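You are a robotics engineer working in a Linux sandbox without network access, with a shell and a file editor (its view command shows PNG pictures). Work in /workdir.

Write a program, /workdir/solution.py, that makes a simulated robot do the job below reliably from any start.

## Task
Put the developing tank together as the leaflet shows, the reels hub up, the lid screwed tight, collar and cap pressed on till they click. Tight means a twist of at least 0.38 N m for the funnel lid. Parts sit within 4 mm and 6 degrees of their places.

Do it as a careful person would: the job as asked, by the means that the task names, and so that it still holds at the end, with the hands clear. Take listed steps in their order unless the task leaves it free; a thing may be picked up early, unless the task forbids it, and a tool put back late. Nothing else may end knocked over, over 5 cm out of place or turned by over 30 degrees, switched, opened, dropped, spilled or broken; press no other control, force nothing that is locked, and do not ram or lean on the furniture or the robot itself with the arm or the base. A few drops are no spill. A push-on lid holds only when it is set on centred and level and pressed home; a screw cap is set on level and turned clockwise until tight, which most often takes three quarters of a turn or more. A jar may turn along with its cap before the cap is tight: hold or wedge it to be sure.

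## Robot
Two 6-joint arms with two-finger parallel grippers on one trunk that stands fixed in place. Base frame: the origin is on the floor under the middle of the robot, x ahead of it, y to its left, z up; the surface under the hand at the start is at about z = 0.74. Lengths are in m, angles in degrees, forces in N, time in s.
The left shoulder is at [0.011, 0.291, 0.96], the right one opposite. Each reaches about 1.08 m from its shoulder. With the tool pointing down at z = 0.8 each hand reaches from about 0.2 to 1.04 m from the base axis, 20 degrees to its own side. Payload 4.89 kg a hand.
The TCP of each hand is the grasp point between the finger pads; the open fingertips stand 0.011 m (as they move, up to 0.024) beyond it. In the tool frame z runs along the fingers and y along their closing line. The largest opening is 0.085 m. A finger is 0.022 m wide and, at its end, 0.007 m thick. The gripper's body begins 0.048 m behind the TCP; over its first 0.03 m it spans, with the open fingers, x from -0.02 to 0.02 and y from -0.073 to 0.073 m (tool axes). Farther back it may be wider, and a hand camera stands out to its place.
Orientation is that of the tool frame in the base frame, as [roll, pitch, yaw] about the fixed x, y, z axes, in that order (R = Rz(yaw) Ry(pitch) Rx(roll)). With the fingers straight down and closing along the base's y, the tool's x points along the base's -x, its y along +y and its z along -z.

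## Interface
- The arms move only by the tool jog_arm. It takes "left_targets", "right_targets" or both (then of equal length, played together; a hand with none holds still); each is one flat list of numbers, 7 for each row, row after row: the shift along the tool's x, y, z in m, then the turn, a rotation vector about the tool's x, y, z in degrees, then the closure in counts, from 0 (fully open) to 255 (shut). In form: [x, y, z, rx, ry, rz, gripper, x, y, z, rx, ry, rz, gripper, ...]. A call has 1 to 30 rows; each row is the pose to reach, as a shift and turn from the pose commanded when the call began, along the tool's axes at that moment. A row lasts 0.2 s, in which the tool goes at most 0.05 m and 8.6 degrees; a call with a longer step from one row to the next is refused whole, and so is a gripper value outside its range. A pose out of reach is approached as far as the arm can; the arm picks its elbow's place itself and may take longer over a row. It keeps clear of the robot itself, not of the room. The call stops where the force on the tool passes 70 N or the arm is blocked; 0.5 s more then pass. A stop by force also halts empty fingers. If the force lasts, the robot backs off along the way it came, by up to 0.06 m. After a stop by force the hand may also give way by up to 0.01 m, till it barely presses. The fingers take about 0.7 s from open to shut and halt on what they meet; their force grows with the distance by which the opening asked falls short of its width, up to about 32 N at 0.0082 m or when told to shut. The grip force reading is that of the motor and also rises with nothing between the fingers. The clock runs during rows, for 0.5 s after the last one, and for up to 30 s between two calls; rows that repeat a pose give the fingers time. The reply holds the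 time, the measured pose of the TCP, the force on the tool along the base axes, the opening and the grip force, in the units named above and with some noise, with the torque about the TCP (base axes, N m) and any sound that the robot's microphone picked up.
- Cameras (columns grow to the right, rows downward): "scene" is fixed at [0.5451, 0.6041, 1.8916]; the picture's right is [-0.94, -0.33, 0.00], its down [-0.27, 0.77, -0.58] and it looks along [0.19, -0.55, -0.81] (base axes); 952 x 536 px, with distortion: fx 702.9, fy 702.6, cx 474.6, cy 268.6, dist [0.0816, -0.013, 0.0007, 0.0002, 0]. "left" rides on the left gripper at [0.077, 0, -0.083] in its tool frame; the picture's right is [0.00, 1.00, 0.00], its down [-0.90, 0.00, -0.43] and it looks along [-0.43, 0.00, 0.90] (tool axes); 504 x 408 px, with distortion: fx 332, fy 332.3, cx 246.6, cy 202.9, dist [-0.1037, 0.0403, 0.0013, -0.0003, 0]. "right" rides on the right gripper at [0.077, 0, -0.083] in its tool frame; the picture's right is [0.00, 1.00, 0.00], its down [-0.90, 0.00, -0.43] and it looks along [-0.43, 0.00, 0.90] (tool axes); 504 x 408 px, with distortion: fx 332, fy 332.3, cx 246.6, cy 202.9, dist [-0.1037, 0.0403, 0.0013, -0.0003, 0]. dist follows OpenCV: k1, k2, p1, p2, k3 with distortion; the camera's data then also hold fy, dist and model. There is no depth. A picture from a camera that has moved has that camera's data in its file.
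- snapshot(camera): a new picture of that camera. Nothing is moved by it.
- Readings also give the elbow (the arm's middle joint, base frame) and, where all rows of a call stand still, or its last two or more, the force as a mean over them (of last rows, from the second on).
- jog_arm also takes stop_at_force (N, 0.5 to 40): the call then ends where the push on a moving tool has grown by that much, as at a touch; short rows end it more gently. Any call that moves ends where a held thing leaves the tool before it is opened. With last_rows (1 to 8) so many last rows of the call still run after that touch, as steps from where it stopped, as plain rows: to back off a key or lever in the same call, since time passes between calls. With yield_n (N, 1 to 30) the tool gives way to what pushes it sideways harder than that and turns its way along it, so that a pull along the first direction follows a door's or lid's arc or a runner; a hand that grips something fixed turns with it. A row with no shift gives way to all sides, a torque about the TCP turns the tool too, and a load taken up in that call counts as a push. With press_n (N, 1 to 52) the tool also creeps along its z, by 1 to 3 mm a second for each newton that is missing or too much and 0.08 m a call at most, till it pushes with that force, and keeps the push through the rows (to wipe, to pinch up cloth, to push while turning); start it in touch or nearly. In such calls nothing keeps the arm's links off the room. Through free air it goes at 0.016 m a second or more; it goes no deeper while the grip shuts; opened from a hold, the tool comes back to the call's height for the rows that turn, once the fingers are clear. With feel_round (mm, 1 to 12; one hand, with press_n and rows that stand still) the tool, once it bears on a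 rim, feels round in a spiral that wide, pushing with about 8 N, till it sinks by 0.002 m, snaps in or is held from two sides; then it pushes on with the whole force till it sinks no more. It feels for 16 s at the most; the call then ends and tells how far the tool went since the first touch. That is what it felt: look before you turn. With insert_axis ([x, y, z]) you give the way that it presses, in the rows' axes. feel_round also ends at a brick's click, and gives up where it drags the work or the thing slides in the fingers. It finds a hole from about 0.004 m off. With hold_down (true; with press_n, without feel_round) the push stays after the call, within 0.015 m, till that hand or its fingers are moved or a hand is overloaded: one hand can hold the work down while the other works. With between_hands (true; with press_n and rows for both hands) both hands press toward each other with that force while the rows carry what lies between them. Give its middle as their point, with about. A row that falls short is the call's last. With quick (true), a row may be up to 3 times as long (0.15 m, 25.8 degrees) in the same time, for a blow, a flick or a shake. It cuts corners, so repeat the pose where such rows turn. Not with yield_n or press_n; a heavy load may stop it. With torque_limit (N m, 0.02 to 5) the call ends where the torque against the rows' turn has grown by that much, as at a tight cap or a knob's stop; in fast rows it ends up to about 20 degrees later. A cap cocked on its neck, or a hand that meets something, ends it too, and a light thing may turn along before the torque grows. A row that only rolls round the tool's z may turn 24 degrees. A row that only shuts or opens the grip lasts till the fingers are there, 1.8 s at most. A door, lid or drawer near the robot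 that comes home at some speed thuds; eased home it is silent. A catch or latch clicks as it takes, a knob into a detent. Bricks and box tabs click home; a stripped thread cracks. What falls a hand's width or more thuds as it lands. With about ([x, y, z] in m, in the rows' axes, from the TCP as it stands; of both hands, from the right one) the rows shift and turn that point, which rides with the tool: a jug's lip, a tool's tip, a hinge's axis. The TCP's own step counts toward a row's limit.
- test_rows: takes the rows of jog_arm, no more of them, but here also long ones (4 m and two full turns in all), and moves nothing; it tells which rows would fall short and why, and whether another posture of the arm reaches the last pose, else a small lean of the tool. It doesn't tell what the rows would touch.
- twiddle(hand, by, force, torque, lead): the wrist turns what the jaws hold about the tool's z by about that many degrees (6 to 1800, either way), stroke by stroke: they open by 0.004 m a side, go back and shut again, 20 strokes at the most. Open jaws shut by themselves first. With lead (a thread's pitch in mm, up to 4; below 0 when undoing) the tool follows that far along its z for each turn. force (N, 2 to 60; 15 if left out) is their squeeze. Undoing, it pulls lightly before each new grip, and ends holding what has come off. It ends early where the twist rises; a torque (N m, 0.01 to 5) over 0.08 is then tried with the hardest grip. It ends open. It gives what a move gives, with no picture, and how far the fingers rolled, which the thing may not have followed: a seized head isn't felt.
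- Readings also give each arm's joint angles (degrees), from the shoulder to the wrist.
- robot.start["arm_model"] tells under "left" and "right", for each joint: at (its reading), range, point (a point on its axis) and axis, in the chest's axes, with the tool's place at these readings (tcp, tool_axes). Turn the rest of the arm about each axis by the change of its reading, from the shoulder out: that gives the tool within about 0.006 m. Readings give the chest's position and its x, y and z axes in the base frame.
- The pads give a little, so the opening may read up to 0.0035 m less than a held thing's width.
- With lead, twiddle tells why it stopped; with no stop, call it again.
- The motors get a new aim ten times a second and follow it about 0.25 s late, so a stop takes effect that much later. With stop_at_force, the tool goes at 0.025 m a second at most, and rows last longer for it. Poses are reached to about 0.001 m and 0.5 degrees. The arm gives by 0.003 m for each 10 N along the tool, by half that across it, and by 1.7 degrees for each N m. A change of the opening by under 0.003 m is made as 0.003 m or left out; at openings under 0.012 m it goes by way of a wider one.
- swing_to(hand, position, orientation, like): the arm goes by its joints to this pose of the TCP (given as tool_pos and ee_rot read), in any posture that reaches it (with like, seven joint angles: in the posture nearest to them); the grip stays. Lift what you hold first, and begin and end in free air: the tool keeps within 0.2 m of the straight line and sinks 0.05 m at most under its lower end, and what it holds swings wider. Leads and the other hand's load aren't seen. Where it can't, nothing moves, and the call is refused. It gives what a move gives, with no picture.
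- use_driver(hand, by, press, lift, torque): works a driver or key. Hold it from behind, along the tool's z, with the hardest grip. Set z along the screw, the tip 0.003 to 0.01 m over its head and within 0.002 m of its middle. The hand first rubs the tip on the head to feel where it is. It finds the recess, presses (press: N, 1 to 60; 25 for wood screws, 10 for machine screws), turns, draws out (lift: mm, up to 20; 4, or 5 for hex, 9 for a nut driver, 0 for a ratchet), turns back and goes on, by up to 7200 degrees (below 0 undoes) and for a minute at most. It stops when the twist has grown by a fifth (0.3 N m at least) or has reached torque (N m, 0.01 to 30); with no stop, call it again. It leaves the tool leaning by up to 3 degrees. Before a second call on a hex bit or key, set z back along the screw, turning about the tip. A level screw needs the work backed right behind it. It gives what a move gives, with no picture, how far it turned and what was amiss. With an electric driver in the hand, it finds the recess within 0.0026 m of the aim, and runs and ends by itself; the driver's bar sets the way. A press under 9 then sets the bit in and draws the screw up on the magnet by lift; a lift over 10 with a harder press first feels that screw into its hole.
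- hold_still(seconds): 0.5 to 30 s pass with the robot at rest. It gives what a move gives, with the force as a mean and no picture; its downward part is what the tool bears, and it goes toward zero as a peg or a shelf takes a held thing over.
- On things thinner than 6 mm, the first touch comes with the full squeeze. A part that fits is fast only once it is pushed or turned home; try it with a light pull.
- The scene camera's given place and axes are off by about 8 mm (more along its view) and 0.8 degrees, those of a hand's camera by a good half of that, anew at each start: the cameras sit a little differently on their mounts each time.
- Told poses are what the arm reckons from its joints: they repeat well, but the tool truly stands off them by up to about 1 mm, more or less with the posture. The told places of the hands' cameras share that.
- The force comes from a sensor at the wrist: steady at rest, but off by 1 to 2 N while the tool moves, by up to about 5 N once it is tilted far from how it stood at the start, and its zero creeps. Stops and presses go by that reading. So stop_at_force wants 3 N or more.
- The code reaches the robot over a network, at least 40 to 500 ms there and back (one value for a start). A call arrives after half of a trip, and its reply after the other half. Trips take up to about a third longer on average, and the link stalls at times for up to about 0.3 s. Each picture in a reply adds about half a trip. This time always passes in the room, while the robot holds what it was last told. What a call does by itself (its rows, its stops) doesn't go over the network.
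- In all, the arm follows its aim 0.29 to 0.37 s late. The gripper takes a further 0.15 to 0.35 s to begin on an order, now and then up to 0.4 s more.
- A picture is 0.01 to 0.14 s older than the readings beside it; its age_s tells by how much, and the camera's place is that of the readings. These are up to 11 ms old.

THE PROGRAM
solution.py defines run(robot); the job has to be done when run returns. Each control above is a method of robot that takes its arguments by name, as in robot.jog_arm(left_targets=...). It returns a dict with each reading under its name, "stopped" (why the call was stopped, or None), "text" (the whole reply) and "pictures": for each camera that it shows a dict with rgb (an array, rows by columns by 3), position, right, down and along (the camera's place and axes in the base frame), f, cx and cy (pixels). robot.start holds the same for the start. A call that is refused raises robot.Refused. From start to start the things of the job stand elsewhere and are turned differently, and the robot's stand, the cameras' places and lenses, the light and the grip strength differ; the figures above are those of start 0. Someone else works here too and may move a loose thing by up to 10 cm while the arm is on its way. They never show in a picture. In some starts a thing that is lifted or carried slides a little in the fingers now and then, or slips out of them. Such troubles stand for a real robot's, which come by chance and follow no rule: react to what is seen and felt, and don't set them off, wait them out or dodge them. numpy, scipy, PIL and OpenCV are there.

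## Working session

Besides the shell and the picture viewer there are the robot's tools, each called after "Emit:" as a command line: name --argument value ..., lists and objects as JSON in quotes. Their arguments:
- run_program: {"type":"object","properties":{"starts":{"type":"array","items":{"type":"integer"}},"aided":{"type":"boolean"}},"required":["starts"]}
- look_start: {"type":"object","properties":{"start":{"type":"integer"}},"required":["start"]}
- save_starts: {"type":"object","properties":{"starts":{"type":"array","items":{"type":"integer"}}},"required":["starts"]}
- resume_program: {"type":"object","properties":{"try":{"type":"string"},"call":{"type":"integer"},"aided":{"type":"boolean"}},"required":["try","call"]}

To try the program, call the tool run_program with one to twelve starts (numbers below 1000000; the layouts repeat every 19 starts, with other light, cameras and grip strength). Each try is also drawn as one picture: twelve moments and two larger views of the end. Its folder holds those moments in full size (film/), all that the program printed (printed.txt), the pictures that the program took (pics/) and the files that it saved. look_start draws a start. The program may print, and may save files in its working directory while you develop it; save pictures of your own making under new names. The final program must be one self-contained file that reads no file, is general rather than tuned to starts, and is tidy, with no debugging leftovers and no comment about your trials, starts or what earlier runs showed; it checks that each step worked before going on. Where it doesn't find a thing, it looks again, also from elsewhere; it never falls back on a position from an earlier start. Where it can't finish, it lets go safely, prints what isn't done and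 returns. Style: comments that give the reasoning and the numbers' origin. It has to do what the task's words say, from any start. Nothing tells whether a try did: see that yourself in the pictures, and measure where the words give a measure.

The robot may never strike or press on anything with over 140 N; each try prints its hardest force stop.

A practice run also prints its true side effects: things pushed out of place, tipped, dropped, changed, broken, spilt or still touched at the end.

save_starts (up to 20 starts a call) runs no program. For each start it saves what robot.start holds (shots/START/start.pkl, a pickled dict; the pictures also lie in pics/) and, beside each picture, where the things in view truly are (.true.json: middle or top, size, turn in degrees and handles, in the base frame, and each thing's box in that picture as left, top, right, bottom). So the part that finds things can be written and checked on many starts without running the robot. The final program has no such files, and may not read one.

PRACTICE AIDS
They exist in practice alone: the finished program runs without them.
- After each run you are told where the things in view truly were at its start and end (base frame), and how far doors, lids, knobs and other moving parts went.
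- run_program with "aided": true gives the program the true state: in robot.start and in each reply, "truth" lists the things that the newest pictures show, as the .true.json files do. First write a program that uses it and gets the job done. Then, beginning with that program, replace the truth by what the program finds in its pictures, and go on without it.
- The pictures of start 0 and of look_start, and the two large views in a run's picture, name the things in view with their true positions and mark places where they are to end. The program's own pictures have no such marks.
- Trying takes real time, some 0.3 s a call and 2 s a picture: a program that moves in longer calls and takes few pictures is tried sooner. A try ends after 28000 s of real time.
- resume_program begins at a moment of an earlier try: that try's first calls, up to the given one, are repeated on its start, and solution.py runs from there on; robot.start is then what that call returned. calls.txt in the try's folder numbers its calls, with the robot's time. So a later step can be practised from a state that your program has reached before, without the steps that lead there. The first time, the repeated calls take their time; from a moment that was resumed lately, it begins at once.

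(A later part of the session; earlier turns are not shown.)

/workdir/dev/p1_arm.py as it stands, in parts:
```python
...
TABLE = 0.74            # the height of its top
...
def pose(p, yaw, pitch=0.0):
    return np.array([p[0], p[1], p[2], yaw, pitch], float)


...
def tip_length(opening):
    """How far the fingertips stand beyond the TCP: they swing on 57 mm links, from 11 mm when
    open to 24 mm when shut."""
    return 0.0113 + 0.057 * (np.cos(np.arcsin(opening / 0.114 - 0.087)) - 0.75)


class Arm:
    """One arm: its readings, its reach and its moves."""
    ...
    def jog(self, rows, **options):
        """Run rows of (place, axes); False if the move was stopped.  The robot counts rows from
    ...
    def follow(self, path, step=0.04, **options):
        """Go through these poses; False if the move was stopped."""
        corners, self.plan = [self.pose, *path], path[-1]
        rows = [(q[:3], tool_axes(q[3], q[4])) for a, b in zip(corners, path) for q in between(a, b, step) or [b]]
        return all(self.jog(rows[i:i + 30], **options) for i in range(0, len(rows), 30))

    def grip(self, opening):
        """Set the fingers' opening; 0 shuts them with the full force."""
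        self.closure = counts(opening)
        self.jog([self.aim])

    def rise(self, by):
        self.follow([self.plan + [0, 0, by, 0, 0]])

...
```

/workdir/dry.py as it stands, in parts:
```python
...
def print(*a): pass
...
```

Emit:
run_program --starts '[78,79,80,81,82,83,84,85,86,87,88,89]'

```text
start 78: the program ran to its end; ended at 401 s after 206 calls; force stops 0; side effects: none; picture: runs/034_start78/film.png
truly, at the start (base frame, m): developing tank middle [0.893, 0.176, 0.813], turned 6.0 degrees; centre column middle [0.884, 0.334, 0.807], turned -52.0 degrees; film reel middle [0.7, 0.443, 0.767], turned 41.0 degrees; film reel middle [0.726, 0.231, 0.767], turned 110.0 degrees; stirring rod middle [0.899, -0.151, 0.773], turned -4.0 degrees; reel collar middle [1.011, 0.41, 0.746], turned 102.0 degrees; funnel lid middle [0.791, 0.03, 0.762], turned 78.0 degrees; tank cap middle [0.685, -0.217, 0.748], turned -178.0 degrees; rod holder middle [0.77, -0.19, 0.755], turned -90.0 degrees
truly, at the end (base frame, m): developing tank middle [0.874, 0.182, 0.813], turned 12.0 degrees; funnel lid middle [0.874, 0.182, 0.894], turned -160.0 degrees; tank cap middle [0.874, 0.182, 0.912], turned 110.0 degrees
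Trying again: the reel slipped out of the fingers
Trying again: the collar slipped out of the fingers
Trying again: the lid slipped out of the fingers
The tank is put together.

start 79: the program ran to its end; ended at 353 s after 175 calls; force stops 0; side effects: none; picture: runs/034_start79/film.png
truly, at the start (base frame, m): developing tank middle [0.796, -0.108, 0.813], turned 82.0 degrees; centre column middle [0.943, -0.044, 0.807], turned 136.0 degrees; film reel middle [0.905, 0.332, 0.767], turned 106.0 degrees; film reel middle [0.878, 0.107, 0.767], turned 171.0 degrees; stirring rod middle [0.665, -0.312, 0.773], turned -98.0 degrees; reel collar middle [0.749, -0.282, 0.746], turned 41.0 degrees; funnel lid middle [0.911, -0.359, 0.762], turned -26.0 degrees; tank cap middle [0.672, -0.046, 0.748], turned 175.0 degrees; rod holder middle [0.77, -0.39, 0.755], turned -90.0 degrees
truly, at the end (base frame, m): developing tank middle [0.798, -0.107, 0.813], turned 86.0 degrees; film reel middle [0.799, -0.106, 0.829], turned 149.0 degrees; funnel lid middle [0.798, -0.107, 0.894], turned 88.0 degrees; tank cap middle [0.798, -0.107, 0.912], turned -161.0 degrees; rod holder middle [0.77, -0.39, 0.755], turned -90.0 degrees
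The tank is put together.

start 80: the program ran to its end; ended at 447 s after 190 calls; force stops 0; side effects: none; picture: runs/034_start80/film.png
truly, at the start (base frame, m): developing tank middle [0.81, -0.008, 0.813], turned -13.0 degrees; centre column middle [0.741, 0.339, 0.807], turned -42.0 degrees; film reel middle [0.797, 0.214, 0.767], turned 92.0 degrees; film reel middle [0.974, 0.151, 0.767], turned 20.0 degrees; stirring rod middle [0.708, -0.171, 0.773], turned 61.0 degrees; reel collar middle [0.943, -0.029, 0.746], turned 120.0 degrees; funnel lid middle [0.895, -0.222, 0.762], turned 17.0 degrees; tank cap middle [0.91, -0.434, 0.748], turned 95.0 degrees
truly, at the end (base frame, m): developing tank middle [0.803, -0.009, 0.813], turned -10.0 degrees; centre column middle [0.803, -0.008, 0.811], turned 21.0 degrees; film reel middle [0.803, -0.008, 0.775], turned 111.0 degrees; film reel middle [0.804, -0.008, 0.829], turned 41.0 degrees; stirring rod middle [0.804, -0.01, 0.878], turned 51.0 degrees; reel collar middle [0.803, -0.008, 0.863], turned 83.0 degrees; funnel lid middle [0.803, -0.009, 0.894], turned 135.0 degrees; tank cap middle [0.803, -0.009, 0.912], turned 95.0 degrees
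The tank is put together.

start 81: the program ran to its end; ended at 364 s after 173 calls; force stops 0; side effects: none; picture: runs/034_start81/film.png
truly, at the start (base frame, m): developing tank middle [0.765, 0.021, 0.813], turned -169.0 degrees; centre column middle [0.971, -0.128, 0.807], turned -175.0 degrees; film reel middle [0.906, 0.342, 0.767], turned 57.0 degrees; film reel middle [0.687, 0.275, 0.767], turned 11.0 degrees; stirring rod middle [0.945, -0.402, 0.773], turned 32.0 degrees; reel collar middle [0.984, 0.02, 0.746], turned 136.0 degrees; funnel lid middle [0.803, -0.163, 0.762], turned -60.0 degrees; tank cap middle [0.675, -0.187, 0.748], turned 165.0 degrees; rod holder middle [0.77, -0.39, 0.755], turned -90.0 degrees
truly, at the end (base frame, m): developing tank middle [0.768, 0.021, 0.813], turned -168.0 degrees; centre column middle [0.77, 0.022, 0.811], turned -171.0 degrees; film reel middle [0.769, 0.022, 0.829], turned 79.0 degrees; film reel middle [0.77, 0.022, 0.775], turned 45.0 degrees; reel collar middle [0.77, 0.022, 0.863], turned 96.0 degrees; funnel lid middle [0.768, 0.021, 0.894], turned 62.0 degrees; tank cap middle [0.768, 0.021, 0.912], turned 138.0 degrees; rod holder middle [0.77, -0.39, 0.755], turned -90.0 degrees
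Trying again: the reel wasn't gripped well
Trying again: the reel wasn't seen where it had been
The tank is put together.

start 82: the program ran to its end; ended at 431 s after 182 calls; force stops 0; side effects: none; picture: runs/034_start82/film.png
truly, at the start (base frame, m): developing tank middle [0.733, -0.117, 0.813], turned 173.0 degrees; centre column middle [0.891, 0.158, 0.807], turned 56.0 degrees; film reel middle [0.952, -0.059, 0.767], turned -112.0 degrees; film reel middle [0.867, 0.316, 0.767], turned 64.0 degrees; stirring rod middle [0.661, -0.337, 0.773], turned 3.0 degrees; reel collar middle [0.738, 0.135, 0.746], turned 46.0 degrees; funnel lid middle [0.888, -0.265, 0.762], turned 9.0 degrees; tank cap middle [0.694, -0.236, 0.748], turned 83.0 degrees; rod holder middle [0.77, -0.34, 0.755], turned -90.0 degrees
truly, at the end (base frame, m): developing tank middle [0.737, -0.117, 0.813], turned 172.0 degrees; centre column middle [0.739, -0.117, 0.811], turned 49.0 degrees; film reel middle [0.739, -0.117, 0.829], turned -103.0 degrees; film reel middle [0.738, -0.117, 0.775], turned 69.0 degrees; stirring rod middle [0.737, -0.118, 0.878], turned 18.0 degrees; reel collar middle [0.739, -0.117, 0.863], turned 69.0 degrees; funnel lid middle [0.737, -0.117, 0.894], turned 15.0 degrees; tank cap middle [0.737, -0.117, 0.912], turned 62.0 degrees
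Trying again: the reel slipped out of the fingers
The tank is put together.

start 83: the program ran to its end; ended at 340 s after 171 calls; force stops 0; side effects: none; picture: runs/034_start83/film.png
truly, at the start (base frame, m): developing tank middle [0.679, -0.053, 0.813], turned -73.0 degrees; centre column middle [0.889, -0.056, 0.807], turned -77.0 degrees; film reel middle [0.86, 0.196, 0.767], turned 106.0 degrees; film reel middle [0.729, 0.305, 0.767], turned -19.0 degrees; stirring rod middle [0.784, -0.217, 0.773], turned -66.0 degrees; reel collar middle [0.911, 0.351, 0.746], turned -97.0 degrees; funnel lid middle [0.92, -0.258, 0.762], turned -66.0 degrees; tank cap middle [0.859, 0.063, 0.748], turned 16.0 degrees; rod holder middle [0.776, -0.257, 0.755], turned -93.0 degrees
truly, at the end (base frame, m): developing tank middle [0.683, -0.052, 0.813], turned -70.0 degrees; funnel lid middle [0.683, -0.052, 0.894], turned -70.0 degrees; tank cap middle [0.683, -0.052, 0.912], turned -2.0 degrees
Trying again: the reel slipped out of the fingers
Trying again: the lid slipped out of the fingers
The tank is put together.

start 84: the program ran to its end; ended at 443 s after 222 calls; force stops 0; side effects: none; picture: runs/034_start84/film.png
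truly, at the start (base frame, m): developing tank middle [0.709, -0.057, 0.813], turned -87.0 degrees; centre column middle [0.912, 0.2, 0.807], turned 88.0 degrees; film reel middle [0.859, 0.402, 0.767], turned -164.0 degrees; film reel middle [0.871, 0.075, 0.767], turned 89.0 degrees; stirring rod middle [0.824, -0.223, 0.773], turned -169.0 degrees; reel collar middle [0.803, 0.297, 0.746], turned -38.0 degrees; funnel lid middle [0.912, -0.124, 0.762], turned 15.0 degrees; tank cap middle [0.665, 0.133, 0.748], turned -72.0 degrees; rod holder middle [0.77, -0.29, 0.755], turned -90.0 degrees
truly, at the end (base frame, m): developing tank middle [0.713, -0.056, 0.813], turned -86.0 degrees; funnel lid middle [0.713, -0.056, 0.894], turned 26.0 degrees; tank cap middle [0.713, -0.056, 0.912], turned -87.0 degrees
Trying again: the reel slipped out of the fingers
Trying again: the reel slipped out of the fingers
Trying again: the reel slipped out of the fingers
Trying again: the reel slipped out of the fingers
Trying again: the cap slipped out of the fingers
The tank is put together.

start 85: the program ran to its end; ended at 330 s after 152 calls; force stops 0; side effects: none; picture: runs/034_start85/film.png
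truly, at the start (base frame, m): developing tank middle [0.878, 0.212, 0.813], turned 13.0 degrees; centre column middle [0.666, 0.13, 0.807], turned 142.0 degrees; film reel middle [0.896, 0.488, 0.767], turned -24.0 degrees; film reel middle [0.726, 0.48, 0.767], turned -144.0 degrees; stirring rod middle [0.805, 0.062, 0.773], turned 82.0 degrees; reel collar middle [0.908, 0.378, 0.746], turned 97.0 degrees; funnel lid middle [0.885, -0.078, 0.762], turned 91.0 degrees; tank cap middle [0.719, 0.016, 0.748], turned 168.0 degrees; rod holder middle [0.77, -0.19, 0.755], turned -90.0 degrees
truly, at the end (base frame, m): developing tank middle [0.882, 0.211, 0.813], turned 14.0 degrees; funnel lid middle [0.882, 0.211, 0.894], turned -147.0 degrees; tank cap middle [0.882, 0.211, 0.912], turned 144.0 degrees
The tank is put together.

start 86: the program ran to its end; ended at 402 s after 177 calls; force stops 0; side effects: none; picture: runs/034_start86/film.png
truly, at the start (base frame, m): developing tank middle [0.855, 0.073, 0.813], turned -143.0 degrees; centre column middle [0.685, 0.014, 0.807], turned 13.0 degrees; film reel middle [0.899, 0.239, 0.767], turned -9.0 degrees; film reel middle [0.772, 0.338, 0.767], turned -77.0 degrees; stirring rod middle [0.95, -0.265, 0.773], turned 171.0 degrees; reel collar middle [0.772, -0.074, 0.746], turned 25.0 degrees; funnel lid middle [0.842, -0.193, 0.762], turned 6.0 degrees; tank cap middle [0.706, -0.167, 0.748], turned 57.0 degrees; rod holder middle [0.77, -0.34, 0.755], turned -90.0 degrees
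truly, at the end (base frame, m): developing tank middle [0.839, 0.085, 0.813], turned -139.0 degrees; funnel lid middle [0.839, 0.085, 0.894], turned 144.0 degrees; tank cap middle [0.839, 0.085, 0.912], turned 23.0 degrees
The tank is put together.

start 87: the program ran to its end; ended at 397 s after 176 calls; force stops 0; side effects: none; picture: runs/034_start87/film.png
truly, at the start (base frame, m): developing tank middle [0.798, 0.107, 0.813], turned 113.0 degrees; centre column middle [0.668, 0.019, 0.807], turned -152.0 degrees; film reel middle [0.986, 0.438, 0.767], turned -167.0 degrees; film reel middle [0.774, 0.371, 0.767], turned -94.0 degrees; stirring rod middle [0.907, -0.281, 0.773], turned 159.0 degrees; reel collar middle [0.661, -0.089, 0.746], turned 44.0 degrees; funnel lid middle [0.873, -0.158, 0.762], turned 73.0 degrees; tank cap middle [0.698, -0.196, 0.748], turned 163.0 degrees
truly, at the end (base frame, m): developing tank middle [0.802, 0.106, 0.813], turned 116.0 degrees; funnel lid middle [0.802, 0.106, 0.894], turned -175.0 degrees; tank cap middle [0.802, 0.106, 0.914], turned 130.0 degrees
The tank is put together.

start 88: the program ran to its end; ended at 434 s after 188 calls; force stops 0; side effects: none; picture: runs/034_start88/film.png
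truly, at the start (base frame, m): developing tank middle [0.897, -0.116, 0.813], turned 19.0 degrees; centre column middle [0.908, 0.067, 0.807], turned 50.0 degrees; film reel middle [0.901, 0.336, 0.767], turned 144.0 degrees; film reel middle [0.703, 0.097, 0.767], turned 137.0 degrees; stirring rod middle [0.86, -0.4, 0.773], turned 45.0 degrees; reel collar middle [0.827, 0.008, 0.746], turned -20.0 degrees; funnel lid middle [0.855, -0.278, 0.762], turned -75.0 degrees; tank cap middle [0.713, -0.147, 0.748], turned -32.0 degrees; rod holder middle [0.819, -0.398, 0.755], turned -99.0 degrees
truly, at the end (base frame, m): developing tank middle [0.851, -0.119, 0.813], turned 22.0 degrees; film reel middle [0.852, -0.119, 0.829], turned -132.0 degrees; reel collar middle [0.852, -0.119, 0.863], turned -57.0 degrees; funnel lid middle [0.851, -0.119, 0.894], turned 45.0 degrees; tank cap middle [0.851, -0.119, 0.912], turned -55.0 degrees
Trying again: the lid slipped out of the fingers
The tank is put together.

start 89: the program ran to its end; ended at 423 s after 194 calls; force stops 0; side effects: none; picture: runs/034_start89/film.png
truly, at the start (base frame, m): developing tank middle [0.923, 0.195, 0.813], turned -170.0 degrees; centre column middle [0.778, 0.138, 0.807], turned 78.0 degrees; film reel middle [0.877, 0.422, 0.767], turned -136.0 degrees; film reel middle [0.705, 0.378, 0.767], turned 151.0 degrees; stirring rod middle [0.83, -0.367, 0.773], turned 21.0 degrees; reel collar middle [0.76, -0.019, 0.746], turned -44.0 degrees; funnel lid middle [0.907, 0.015, 0.762], turned -149.0 degrees; tank cap middle [0.836, -0.185, 0.748], turned -119.0 degrees; rod holder middle [0.77, -0.29, 0.755], turned -90.0 degrees
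truly, at the end (base frame, m): developing tank middle [0.887, 0.227, 0.813], turned -168.0 degrees; funnel lid middle [0.887, 0.227, 0.894], turned -37.0 degrees; tank cap middle [0.887, 0.227, 0.912], turned -159.0 degrees
Trying again: the tank wasn't seen where it had been
The tank is put together.
```

```bash
cd /workdir && tail -16 runs/034_start87/calls.txt; cat dev/lib0.py | head -60; cat dev/e13.py
```

```text
161 367.2 s snapshot
162 368.7 s jog_arm
163 371.9 s jog_arm
164 372.2 s snapshot
165 374.6 s jog_arm
166 377.9 s jog_arm
167 379.5 s jog_arm
168 380.6 s jog_arm
169 382.4 s jog_arm
170 386.3 s jog_arm
171 388.2 s jog_arm
172 389.5 s jog_arm
173 391.1 s jog_arm
174 392.3 s jog_arm
175 392.6 s snapshot
176 397.3 s jog_arm
import numpy as np, cv2, json, pickle
from scipy.spatial.transform import Rotation as Rot
np.set_printoptions(precision=4,suppress=True,linewidth=200)
DOWN = np.diag([-1., 1., -1.])
CAM_AT = np.array([0.077, 0, -0.083]); CAM_ALONG=np.array([-0.43,0,0.903])
def Rz(a): return Rot.from_euler('z', a, degrees=True).as_matrix()
def Ry(a): return Rot.from_euler('y', a, degrees=True).as_matrix()
def Rx(a): return Rot.from_euler('x', a, degrees=True).as_matrix()
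def ori(heading, tilt, roll=0): return Rz(heading)@Ry(-tilt)@DOWN@Rz(roll)

class Arm:
    def __init__(s, robot, side):
        s.robot, s.side, s.grip = robot, side, 0
        s.read(robot.start); s.p, s.R = s.mp.copy(), s.mR.copy()
        if s.r[side+'_finger_force']>3: s.grip=255
        else: s.grip=int(np.clip(round((0.0853-s.r[side+'_opening'])/0.0853*255),0,255))
    def read(s, r):
        s.r = r
        s.mp = np.array(r[s.side+'_tool_pos']); s.mR = Rot.from_euler('xyz', r[s.side+'_ee_rot'], degrees=True).as_matrix()
    def move(s, p=None, R=None, grip=None, step=0.04, turn=8, hold=0, **kw):
        p=s.p if p is None else np.array(p,float)
        R = s.R if R is None else R
        if grip is not None: s.grip=grip
        d = s.R.T@(p-s.p); w = Rot.from_matrix(s.R.T@R).as_rotvec(degrees=True)
        n = max(1,int(np.ceil(max(np.linalg.norm(d)/step, np.linalg.norm(w)/turn))))
        if n+hold>30:
            s.move(s.p+(p-s.p)/2, s.R@Rot.from_rotvec(w/2,degrees=True).as_matrix(),step=step,turn=turn,**kw)
            if s.r['stopped']: return s.r
            return s.move(p,R,step=step,turn=turn,hold=hold,**kw)
        rows=[]
        for i in list(range(1,n+1))+[n]*hold: rows += [*(d*i/n), *(w*i/n), s.grip]
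        r = s.robot.jog_arm(**{s.side+'_targets':[float(x) for x in rows]}, **kw)
        s.read(r); s.p, s.R = p, R
        if r['stopped'] or np.linalg.norm(s.mp-p)>0.004: s.p, s.R = s.mp.copy(), s.mR.copy()
        std={'stopped','text','time_s','truth','pictures','chest position','chest axes'}
        extra={k:v for k,v in r.items() if k not in std and not k.startswith(('left','right','stopped'))}
        print(r['time_s'],s.side,'->',p.round(4),'got',s.mp,r[s.side+'_ee_rot'],'F',r[s.side+'_ft_force'],'T',r[s.side+'_torque'],'op',r[s.side+'_opening'],r[s.side+'_finger_force'],'el',r[s.side+'_joint angles'][3],(r['stopped'] or '')[:90],extra or '')
        return r
    def look(s, target, dist, R):
        p = np.array(target)-dist*(R@CAM_ALONG)-R@CAM_AT
        s.move(p,R,hold=1)
        return s.snap()
    def snap(s):
        return s.robot.snapshot(camera=s.side)
def truth(r,name):
    return [t for t in r['truth'] if t['name']==name] if isinstance(r['truth'],list) else r['truth']
def cnt(w): return int(np.clip(round((0.0853-w)/0.0853*255),0,255))
def show(r,*names):
    for t in r['truth']:
        if any(n in t['name'] for n in names): print('   T',t['name'],t['centre'],'yaw',t['yaw'],'tilt',t['tilt'],t['foot_top_z'])
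def rows(arm, rws, **kw):
    flat=[]
    for x in rws: flat+=[float(v) for v in x]+[arm.grip]
    r=arm.robot.jog_arm(**{arm.side+'_targets':flat},**kw); arm.read(r); arm.p,arm.R=arm.mp.copy(),arm.mR.copy(); s=arm.side
    print(r['time_s'],s,arm.mp,r[s+'_ee_rot'],'F',r[s+'_ft_force'],'T',r[s+'_torque'],'op',r[s+'_opening'],'j6',r[s+'_joint angles'][6],[l for l in r['text'].split('\n') if not l.startswith(('left','right','chest','time'))])
    return r
def run(robot):
    L,Rt=Arm(robot,'left'),Arm(robot,'right')
    for a in (L,Rt): a.follow([pose((.55,a.sign*.55,1.1),0)])
    rng=np.random.default_rng(0)
    a=L
    for mode in (0,1,2,0,1,2,0,1,2):
        q=pose((rng.uniform(.68,.8),rng.uniform(.0,.3),1.0),rng.uniform(-90,90))
        a.follow([q+[0,.08,.03,0,0]]); a.follow([q]); errs=[(a.pose-q)]
        for i in range(4):
            a.aim=(a.p,a.aim[1])
            t=np.cross(UP,unit((q[:3]-a.base)*[1,1,0]))
            off=np.r_[[.003*t+.005*UP,.005*UP,0*UP][mode],0,0]
            a.follow([q+off,q+off,q] if mode<2 else [q]); errs.append(a.pose-q)
        for i in range(3):
            a.aim=(a.p,a.aim[1]) if i==0 else a.aim
            if i==0: q0=a.pose.copy(); q0[3:]=q[3:]
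            a.follow([q0-[0,0,.01*(i+1)**2,0,0]],step=.004,stop_at_force=4); errs.append(a.pose-q+[0,0,.01*(i+1)**2,0,0])
        print(mode,' '.join('(%.1f %.1f %.1f)'%tuple(e[:3]*1e3) for e in errs))
```

```bash
cd /workdir && cat dev/p1_arm.py > solution.py && cat >> solution.py <<'EOF'
np.set_printoptions(precision=4,suppress=True,linewidth=200)
def log(a,o): print(a.pose,'F',a.force,'op',a.opening,o,(a.stopped or '')[:50],'|',a.heard); a.heard=''
def cap(robot,a):
    for c in (a.side,'scene'):
        T=[t for t in robot.snapshot(camera=c)['truth'] if 'cap' in t['name'] or 'lid' in t['name']]
        if T: print('   T',[(t['name'][-3:],t['centre'],t['foot_top_z'],t['tilt']) for t in T]); return
def run(robot):
    print([l for l in robot.start['text'].split('\n') if not l.startswith(('left','right','chest'))][:6])
    a=min((Arm(robot,s) for s in ('left','right')),key=lambda a:a.p[2]); a.closure=255; print(a.pose,a.force); cap(robot,a)
    a.grip(.075); cap(robot,a)
    a.follow([pose((*a.p[:2],TABLE+.1655+.0155+.004+tip_length(.03)),a.plan[3])]); a.grip(.03); cap(robot,a)
    a.jog([a.aim]*8,press_n=35); cap(robot,a)
    a.follow([a.pose+[0,0,.017,0,0]]); a.plan=a.pose; cap(robot,a)
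    a.grip(.036); cap(robot,a)
    a.rise(.02); cap(robot,a)
EOF
```

```text
(no output)
```

Emit:
resume_program --try "034_start87" --call 166 --aided true

```text
start 87: the program crashed; ended at 378 s after 0 calls; force stops 0; side effects: dt cap is still touched; picture: runs/035_start87/film.png
truly, at the start (base frame, m): developing tank middle [0.798, 0.107, 0.813], turned 113.0 degrees; centre column middle [0.668, 0.019, 0.807], turned -152.0 degrees; film reel middle [0.986, 0.438, 0.767], turned -167.0 degrees; film reel middle [0.774, 0.371, 0.767], turned -94.0 degrees; stirring rod middle [0.907, -0.281, 0.773], turned 159.0 degrees; reel collar middle [0.661, -0.089, 0.746], turned 44.0 degrees; funnel lid middle [0.873, -0.158, 0.762], turned 73.0 degrees; tank cap middle [0.698, -0.196, 0.748], turned 163.0 degrees
truly, at the end (base frame, m): developing tank middle [0.801, 0.106, 0.813], turned 116.0 degrees; centre column middle [0.803, 0.106, 0.811], turned 178.0 degrees; film reel middle [0.803, 0.106, 0.829], turned 163.0 degrees; film reel middle [0.802, 0.105, 0.775], turned -65.0 degrees; reel collar middle [0.803, 0.106, 0.863], turned 14.0 degrees; funnel lid middle [0.801, 0.106, 0.894], turned -175.0 degrees; tank cap middle [0.802, 0.106, 0.914], turned 130.0 degrees; tank leaflet middle [1.121, 0.048, 0.873], turned -86.0 degrees; rod holder middle [0.77, -0.29, 0.755], turned -90.0 degrees
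['time_s: 377.9', "stopped in row 12 (left hand): the force on the tool changed by as much as was asked; the commanded pose now lies on the row's line, as far along as the tool got"]
Traceback (most recent call last):
  File "solution.py", line 216, in run
    a=min((Arm(robot,s) for s in ('left','right')),key=lambda a:a.p[2]); a.closure=255; print(a.pose,a.force); cap(robot,a)
  File "solution.py", line 216, in <genexpr>
    a=min((Arm(robot,s) for s in ('left','right')),key=lambda a:a.p[2]); a.closure=255; print(a.pose,a.force); cap(robot,a)
           ~~~^^^^^^^^^
  File "solution.py", line 95, in __init__
    camera = robot.start["pictures"][side]
             ~~~~~~~~~~~~~~~~~~~~~~~^^^^^^
KeyError: 'left'
```

```bash
cd /workdir && ls && cat build.py && ls dev && wc -l dev/p*.py && cat dev/p1_arm.py
```

```text
build.py
dev
dev_bak1
dev_bak2
dev_bak3
dev_bak4
dev_bak5
dry.py
ed.py
final_v1.py
geo.py
lg.sh
lint.py
mc.py
mont.py
pics
runs
shots
sl.sh
slips.py
solution.py
start0
t1.py
t10.py
t11.py
t12.py
t13.py
t14.py
t15.py
t16.py
t17.py
t18.py
t19.py
t2.py
t20.py
t21.py
t22.py
t23.py
t24.py
t25.py
t26.py
t27.py
t28.py
t29.py
t3.py
t30.py
t31.py
t32.py
t33.py
t34.py
t35.py
t36.py
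t37.py
t4.py
t5.py
t6.py
t7.py
t8.py
t9.py
v
vi.py
vis.py
import sys,re
P=['p1_arm','p2_see','p2b_find','p3_plan','p4_bench','p5_job']
src=[open(f'/workdir/dev/{p}.py').read() for p in P]
if 'final' in sys.argv:
    s=''.join(src)
    s=''.join(l for l in s.splitlines(True) if not re.match(r'\s+(note|log|keep_view|note_truth|finish_debug)\(',l))
else:
    s=src[0]+open('/workdir/dev/dbg.py').read()+''.join(src[1:])
    s=s.replace('job = Job(robot)','job = Job(Spy(robot))')
    s=s.replace('def run(robot):','def run(robot):\n    try:\n        run0(robot)\n    finally:\n        pickle.dump(KEPT, open("views.pkl", "wb"))\n\n\ndef run0(robot):')
    for a in sys.argv[1:]: s+=open(a).read()
open('/workdir/solution.py','w').write(s)
compile(s,'s','exec'); print(len(s.splitlines()),'lines')
dbg.py
e10.py
e11.py
e12.py
e13.py
e2.py
e3.py
e4.py
e5.py
e6.py
e7.py
e8.py
e9.py
lib0.py
p1_arm.py
p2_see.py
p2b_find.py
p3_plan.py
p4_bench.py
p5_job.py
sab.py
sab2.py
  207 dev/p1_arm.py
  304 dev/p2_see.py
  145 dev/p2b_find.py
  209 dev/p3_plan.py
  427 dev/p4_bench.py
  354 dev/p5_job.py
 1646 total
"""Put a developing tank together: column, two reels, collar, lid, rod and cap, in the leaflet's order.

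Seeing: every part is round, so it is modelled as a stack of tubes, and the model's edges are fitted
to the hand cameras' pictures.  A first tour over the table finds the parts and calibrates the cameras
on them.  Each part is measured again from close by before it is gripped, in the fingers while it is
carried, and in its seat afterwards; the tank is measured before every step.

Moving: one arm works at a time.  A part that no hand could bring to the tank is first put within
reach, and so is the tank itself.  Whatever goes wrong raises a Setback, after which the step begins
again from what can be seen: a part that has fallen is looked for and, if need be, stood up.

Lengths are in metres and angles in degrees.  A pose is (x, y, z, yaw, pitch) of the TCP.
"""
import cv2
import numpy as np
from scipy.optimize import least_squares
from scipy.spatial.transform import Rotation

TABLE = 0.74            # the height of its top
UP = np.array([0.0, 0.0, 1.0])
FULL_OPEN = 0.0853      # what the open fingers read


class Setback(Exception):
    """Something went wrong that another attempt may mend."""


class GiveUp(Exception):
    """The job can't be finished."""


def unit(v):
    return v / np.maximum(np.linalg.norm(v, axis=-1, keepdims=True), 1e-12)


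def turn(rotvec):
    return Rotation.from_rotvec(rotvec).as_matrix()


def tool_axes(yaw, pitch):
    """Tool frame with a level closing line.  At yaw 0, pitch 0 the fingers point down and the
    camera looks ahead; a positive pitch swings the fingers towards where the camera looks."""
    cy, sy = np.cos(np.radians(yaw)), np.sin(np.radians(yaw))
    cp, sp = np.cos(np.radians(pitch)), np.sin(np.radians(pitch))
    return np.array([[-cy * cp, -sy, cy * sp], [-sy * cp, cy, sy * sp], [-sp, 0.0, -cp]])


def upright_pitch(axis):
    """The tool's pitch at which an axis, given in the tool's frame, points straight up."""
    return np.degrees(np.arctan2(-axis[0], -axis[2]))


def pose(p, yaw, pitch=0.0):
    return np.array([p[0], p[1], p[2], yaw, pitch], float)


def between(a, b, step=0.04, degrees=7.5):
    """Poses from just after a to b, at most step metres and so many degrees apart."""
    d = b - a
    count = int(np.ceil(max(np.linalg.norm(d[:3]) / step, np.hypot(d[3], d[4]) / degrees) - 1e-6))
    return [a + d * i / count for i in range(1, count + 1)]


def counts(opening):
    return int(np.clip(round(255 * (1 - opening / FULL_OPEN)), 0, 255))


def tip_length(opening):
    """How far the fingertips stand beyond the TCP: they swing on 57 mm links, from 11 mm when
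    open to 24 mm when shut."""
    return 0.0113 + 0.057 * (np.cos(np.arcsin(opening / 0.114 - 0.087)) - 0.75)


class Arm:
    """One arm: its readings, its reach and its moves."""

    def __init__(self, robot, side):
        self.robot, self.side = robot, side
        self.sign = 1.0 if side == "left" else -1.0
        model = robot.start["arm_model"][side]
        point = np.array(model["point"]) + robot.start["chest position"]
        across = np.array(model["axis"][1])
        self.base = point[0]
        flat = point - np.outer((point - self.base) @ across, across)
        self.upper, self.fore = np.linalg.norm(flat[3] - flat[1]), np.linalg.norm(flat[4] - flat[3])
        self.offset = abs((point[5] - self.base) @ across)
        tcp = np.array(model["tcp"]) + robot.start["chest position"]
        self.hand = (tcp - point[5]) @ model["tool_axes"][2]
        self.wrist = np.linalg.norm(np.cross(tcp - point[5], model["tool_axes"][2]))
        self.closure = 0
        self.heard = ""
        self.take(robot.start)
        self.aim, self.plan = (self.p, self.R), self.pose
        # The camera is rigid on the hand; mount is the correction that calibration finds for it.
        camera = robot.start["pictures"][side]
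        axes = np.column_stack([camera[k] for k in ("right", "down", "along")])
        self.camera_at = self.R.T @ (camera["position"] - self.p)
        self.camera_axes = Rotation.from_matrix(self.R.T @ axes).as_matrix()
        self.mount = np.zeros(6)
        self.load = None        # the part in the fingers, in the tool's axes
        self.hold = None        # the grip that it is held by
        self.bias = None        # what a fit of the load in a picture is off by
        self.rest = None        # upward force and twist with nothing touched

    def take(self, reply):
        """Keep this arm's readings of a reply."""
        side = self.side
        self.p = np.array(reply[side + "_tool_pos"])
        self.R = Rotation.from_euler("xyz", reply[side + "_ee_rot"], degrees=True).as_matrix()
        self.force = np.array(reply[side + "_ft_force"])
        self.torque = np.array(reply[side + "_torque"])
        self.opening = reply[side + "_opening"]
        self.stopped = reply["stopped"]
        self.heard += str(reply.get("heard", ""))
        # The yaw is kept unwrapped, on the same side of the wrist's end stops as the last joint.
        yaw = np.degrees(np.arctan2(-self.R[0, 1], self.R[1, 1]))
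        joints = reply[side + "_joint angles"]
        about = self.sign * (joints[6] - joints[0])
        yaw += 360 * np.round((about - yaw) / 360)
        self.pose = pose(self.p, yaw, np.degrees(np.arctan2(-self.R[2, 0], -self.R[2, 2])))

    def links(self, q):
        """Where the arm's joints lie at a pose: (elbow, forearm's end, wrist 1, wrist 2), the
        share of the arm's full stretch that it takes, and the last joint's angle."""
        R = tool_axes(q[3], q[4])
        wrist2 = q[:3] - self.hand * R[:, 2]
        d = wrist2 - self.base
        plane = np.arctan2(d[1], d[0]) + self.sign * np.arcsin(self.offset / np.hypot(d[0], d[1]))
        out = np.array([np.cos(plane), np.sin(plane), 0.0])
        across = np.array([-out[1], out[0], 0.0])
        fifth = unit(np.cross(R[:, 2], across))
        wrist1 = wrist2 - self.wrist * fifth
        end = wrist1 + self.sign * self.offset * across
        span = np.linalg.norm(end - self.base)
        along = (end - self.base) / span
        a = (span ** 2 + self.upper ** 2 - self.fore ** 2) / (2 * span)
        elbow = self.base + a * along + np.sqrt(max(self.upper ** 2 - a * a, 0)) * np.cross(along, across)
        roll = np.degrees(np.arctan2(-fifth @ R[:, 1], -fifth @ R[:, 0]))
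        roll += 360 * np.round((q[3] - np.degrees(plane) - roll) / 360)
        return np.array([elbow, end, wrist1, wrist2]), span / (self.upper + self.fore), roll

    def reaches(self, q):
        """At 99.2 % of the full stretch the elbow is still bent by 14 degrees; the last joint
        ends at 175 degrees."""
        _, stretch, roll = self.links(q)
        return stretch <= 0.992 and abs(roll) <= 170

    def yaw_at(self, place, roll):
        """The yaw over a place at which the last joint stands at this angle."""
        return roll - self.links(pose((*place[:2], 0.95), 0))[2]

    def jog(self, rows, **options):
        """Run rows of (place, axes); False if the move was stopped.  The robot counts rows from
        the pose last commanded, which it doesn't tell.  So that pose is tracked: after a plain
        move it is the last row, drawn a little towards the reading, and else the reading."""
        p, R = self.aim
        flat = []
        for row_p, row_R in rows:
            rotvec = Rotation.from_matrix(R.T @ row_R).as_rotvec(degrees=True)
            flat += [float(v) for v in (*R.T @ (row_p - p), *rotvec, self.closure)]
        try:
            self.take(self.robot.jog_arm(**{self.side + "_targets": flat}, **options))
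        except self.robot.Refused as refusal:
            self.plan = self.pose
            raise Setback("a move was refused: " + str(refusal))
        p, R = rows[-1]
        shift, twist = self.p - p, Rotation.from_matrix(R.T @ self.R).as_rotvec()
        plain = not self.stopped and "press_n" not in options
        share = 0.3 if plain and np.linalg.norm(shift) < 0.0015 and np.linalg.norm(twist) < 0.015 else 1.0
        self.aim = p + share * shift, R @ turn(share * twist)
        self.plan = self.plan if plain else self.pose
        log(self, options)
        if self.dropped():
            raise Setback("the " + self.load.kind + " slipped out of the fingers")
        return not self.stopped

    def dropped(self):
        """The pads give by up to 3.5 mm; fingers that have shut farther hold nothing, or something else."""
        return self.load is not None and self.opening < max(self.hold.width / 2, self.hold.width - 0.005)

    def follow(self, path, step=0.04, **options):
        """Go through these poses; False if the move was stopped."""
        corners, self.plan = [self.pose, *path], path[-1]
        rows = [(q[:3], tool_axes(q[3], q[4])) for a, b in zip(corners, path) for q in between(a, b, step) or [b]]
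        return all(self.jog(rows[i:i + 30], **options) for i in range(0, len(rows), 30))

    def grip(self, opening):
        """Set the fingers' opening; 0 shuts them with the full force."""
        self.closure = counts(opening)
        self.jog([self.aim])

    def rise(self, by):
        self.follow([self.plan + [0, 0, by, 0, 0]])

    def back_off(self, by):
        self.follow([self.plan - np.r_[by * self.R[:, 2], 0, 0]])

    def held(self):
        """The load as it lies in the base frame."""
        return self.load.moved(self.p, self.R)

    def own(self, part):
        """A part as it lies in the tool's frame."""
        return part.moved(-self.R.T @ self.p, self.R.T)

    def picture(self):
        return self.robot.snapshot(camera=self.side)["pictures"][self.side]
```

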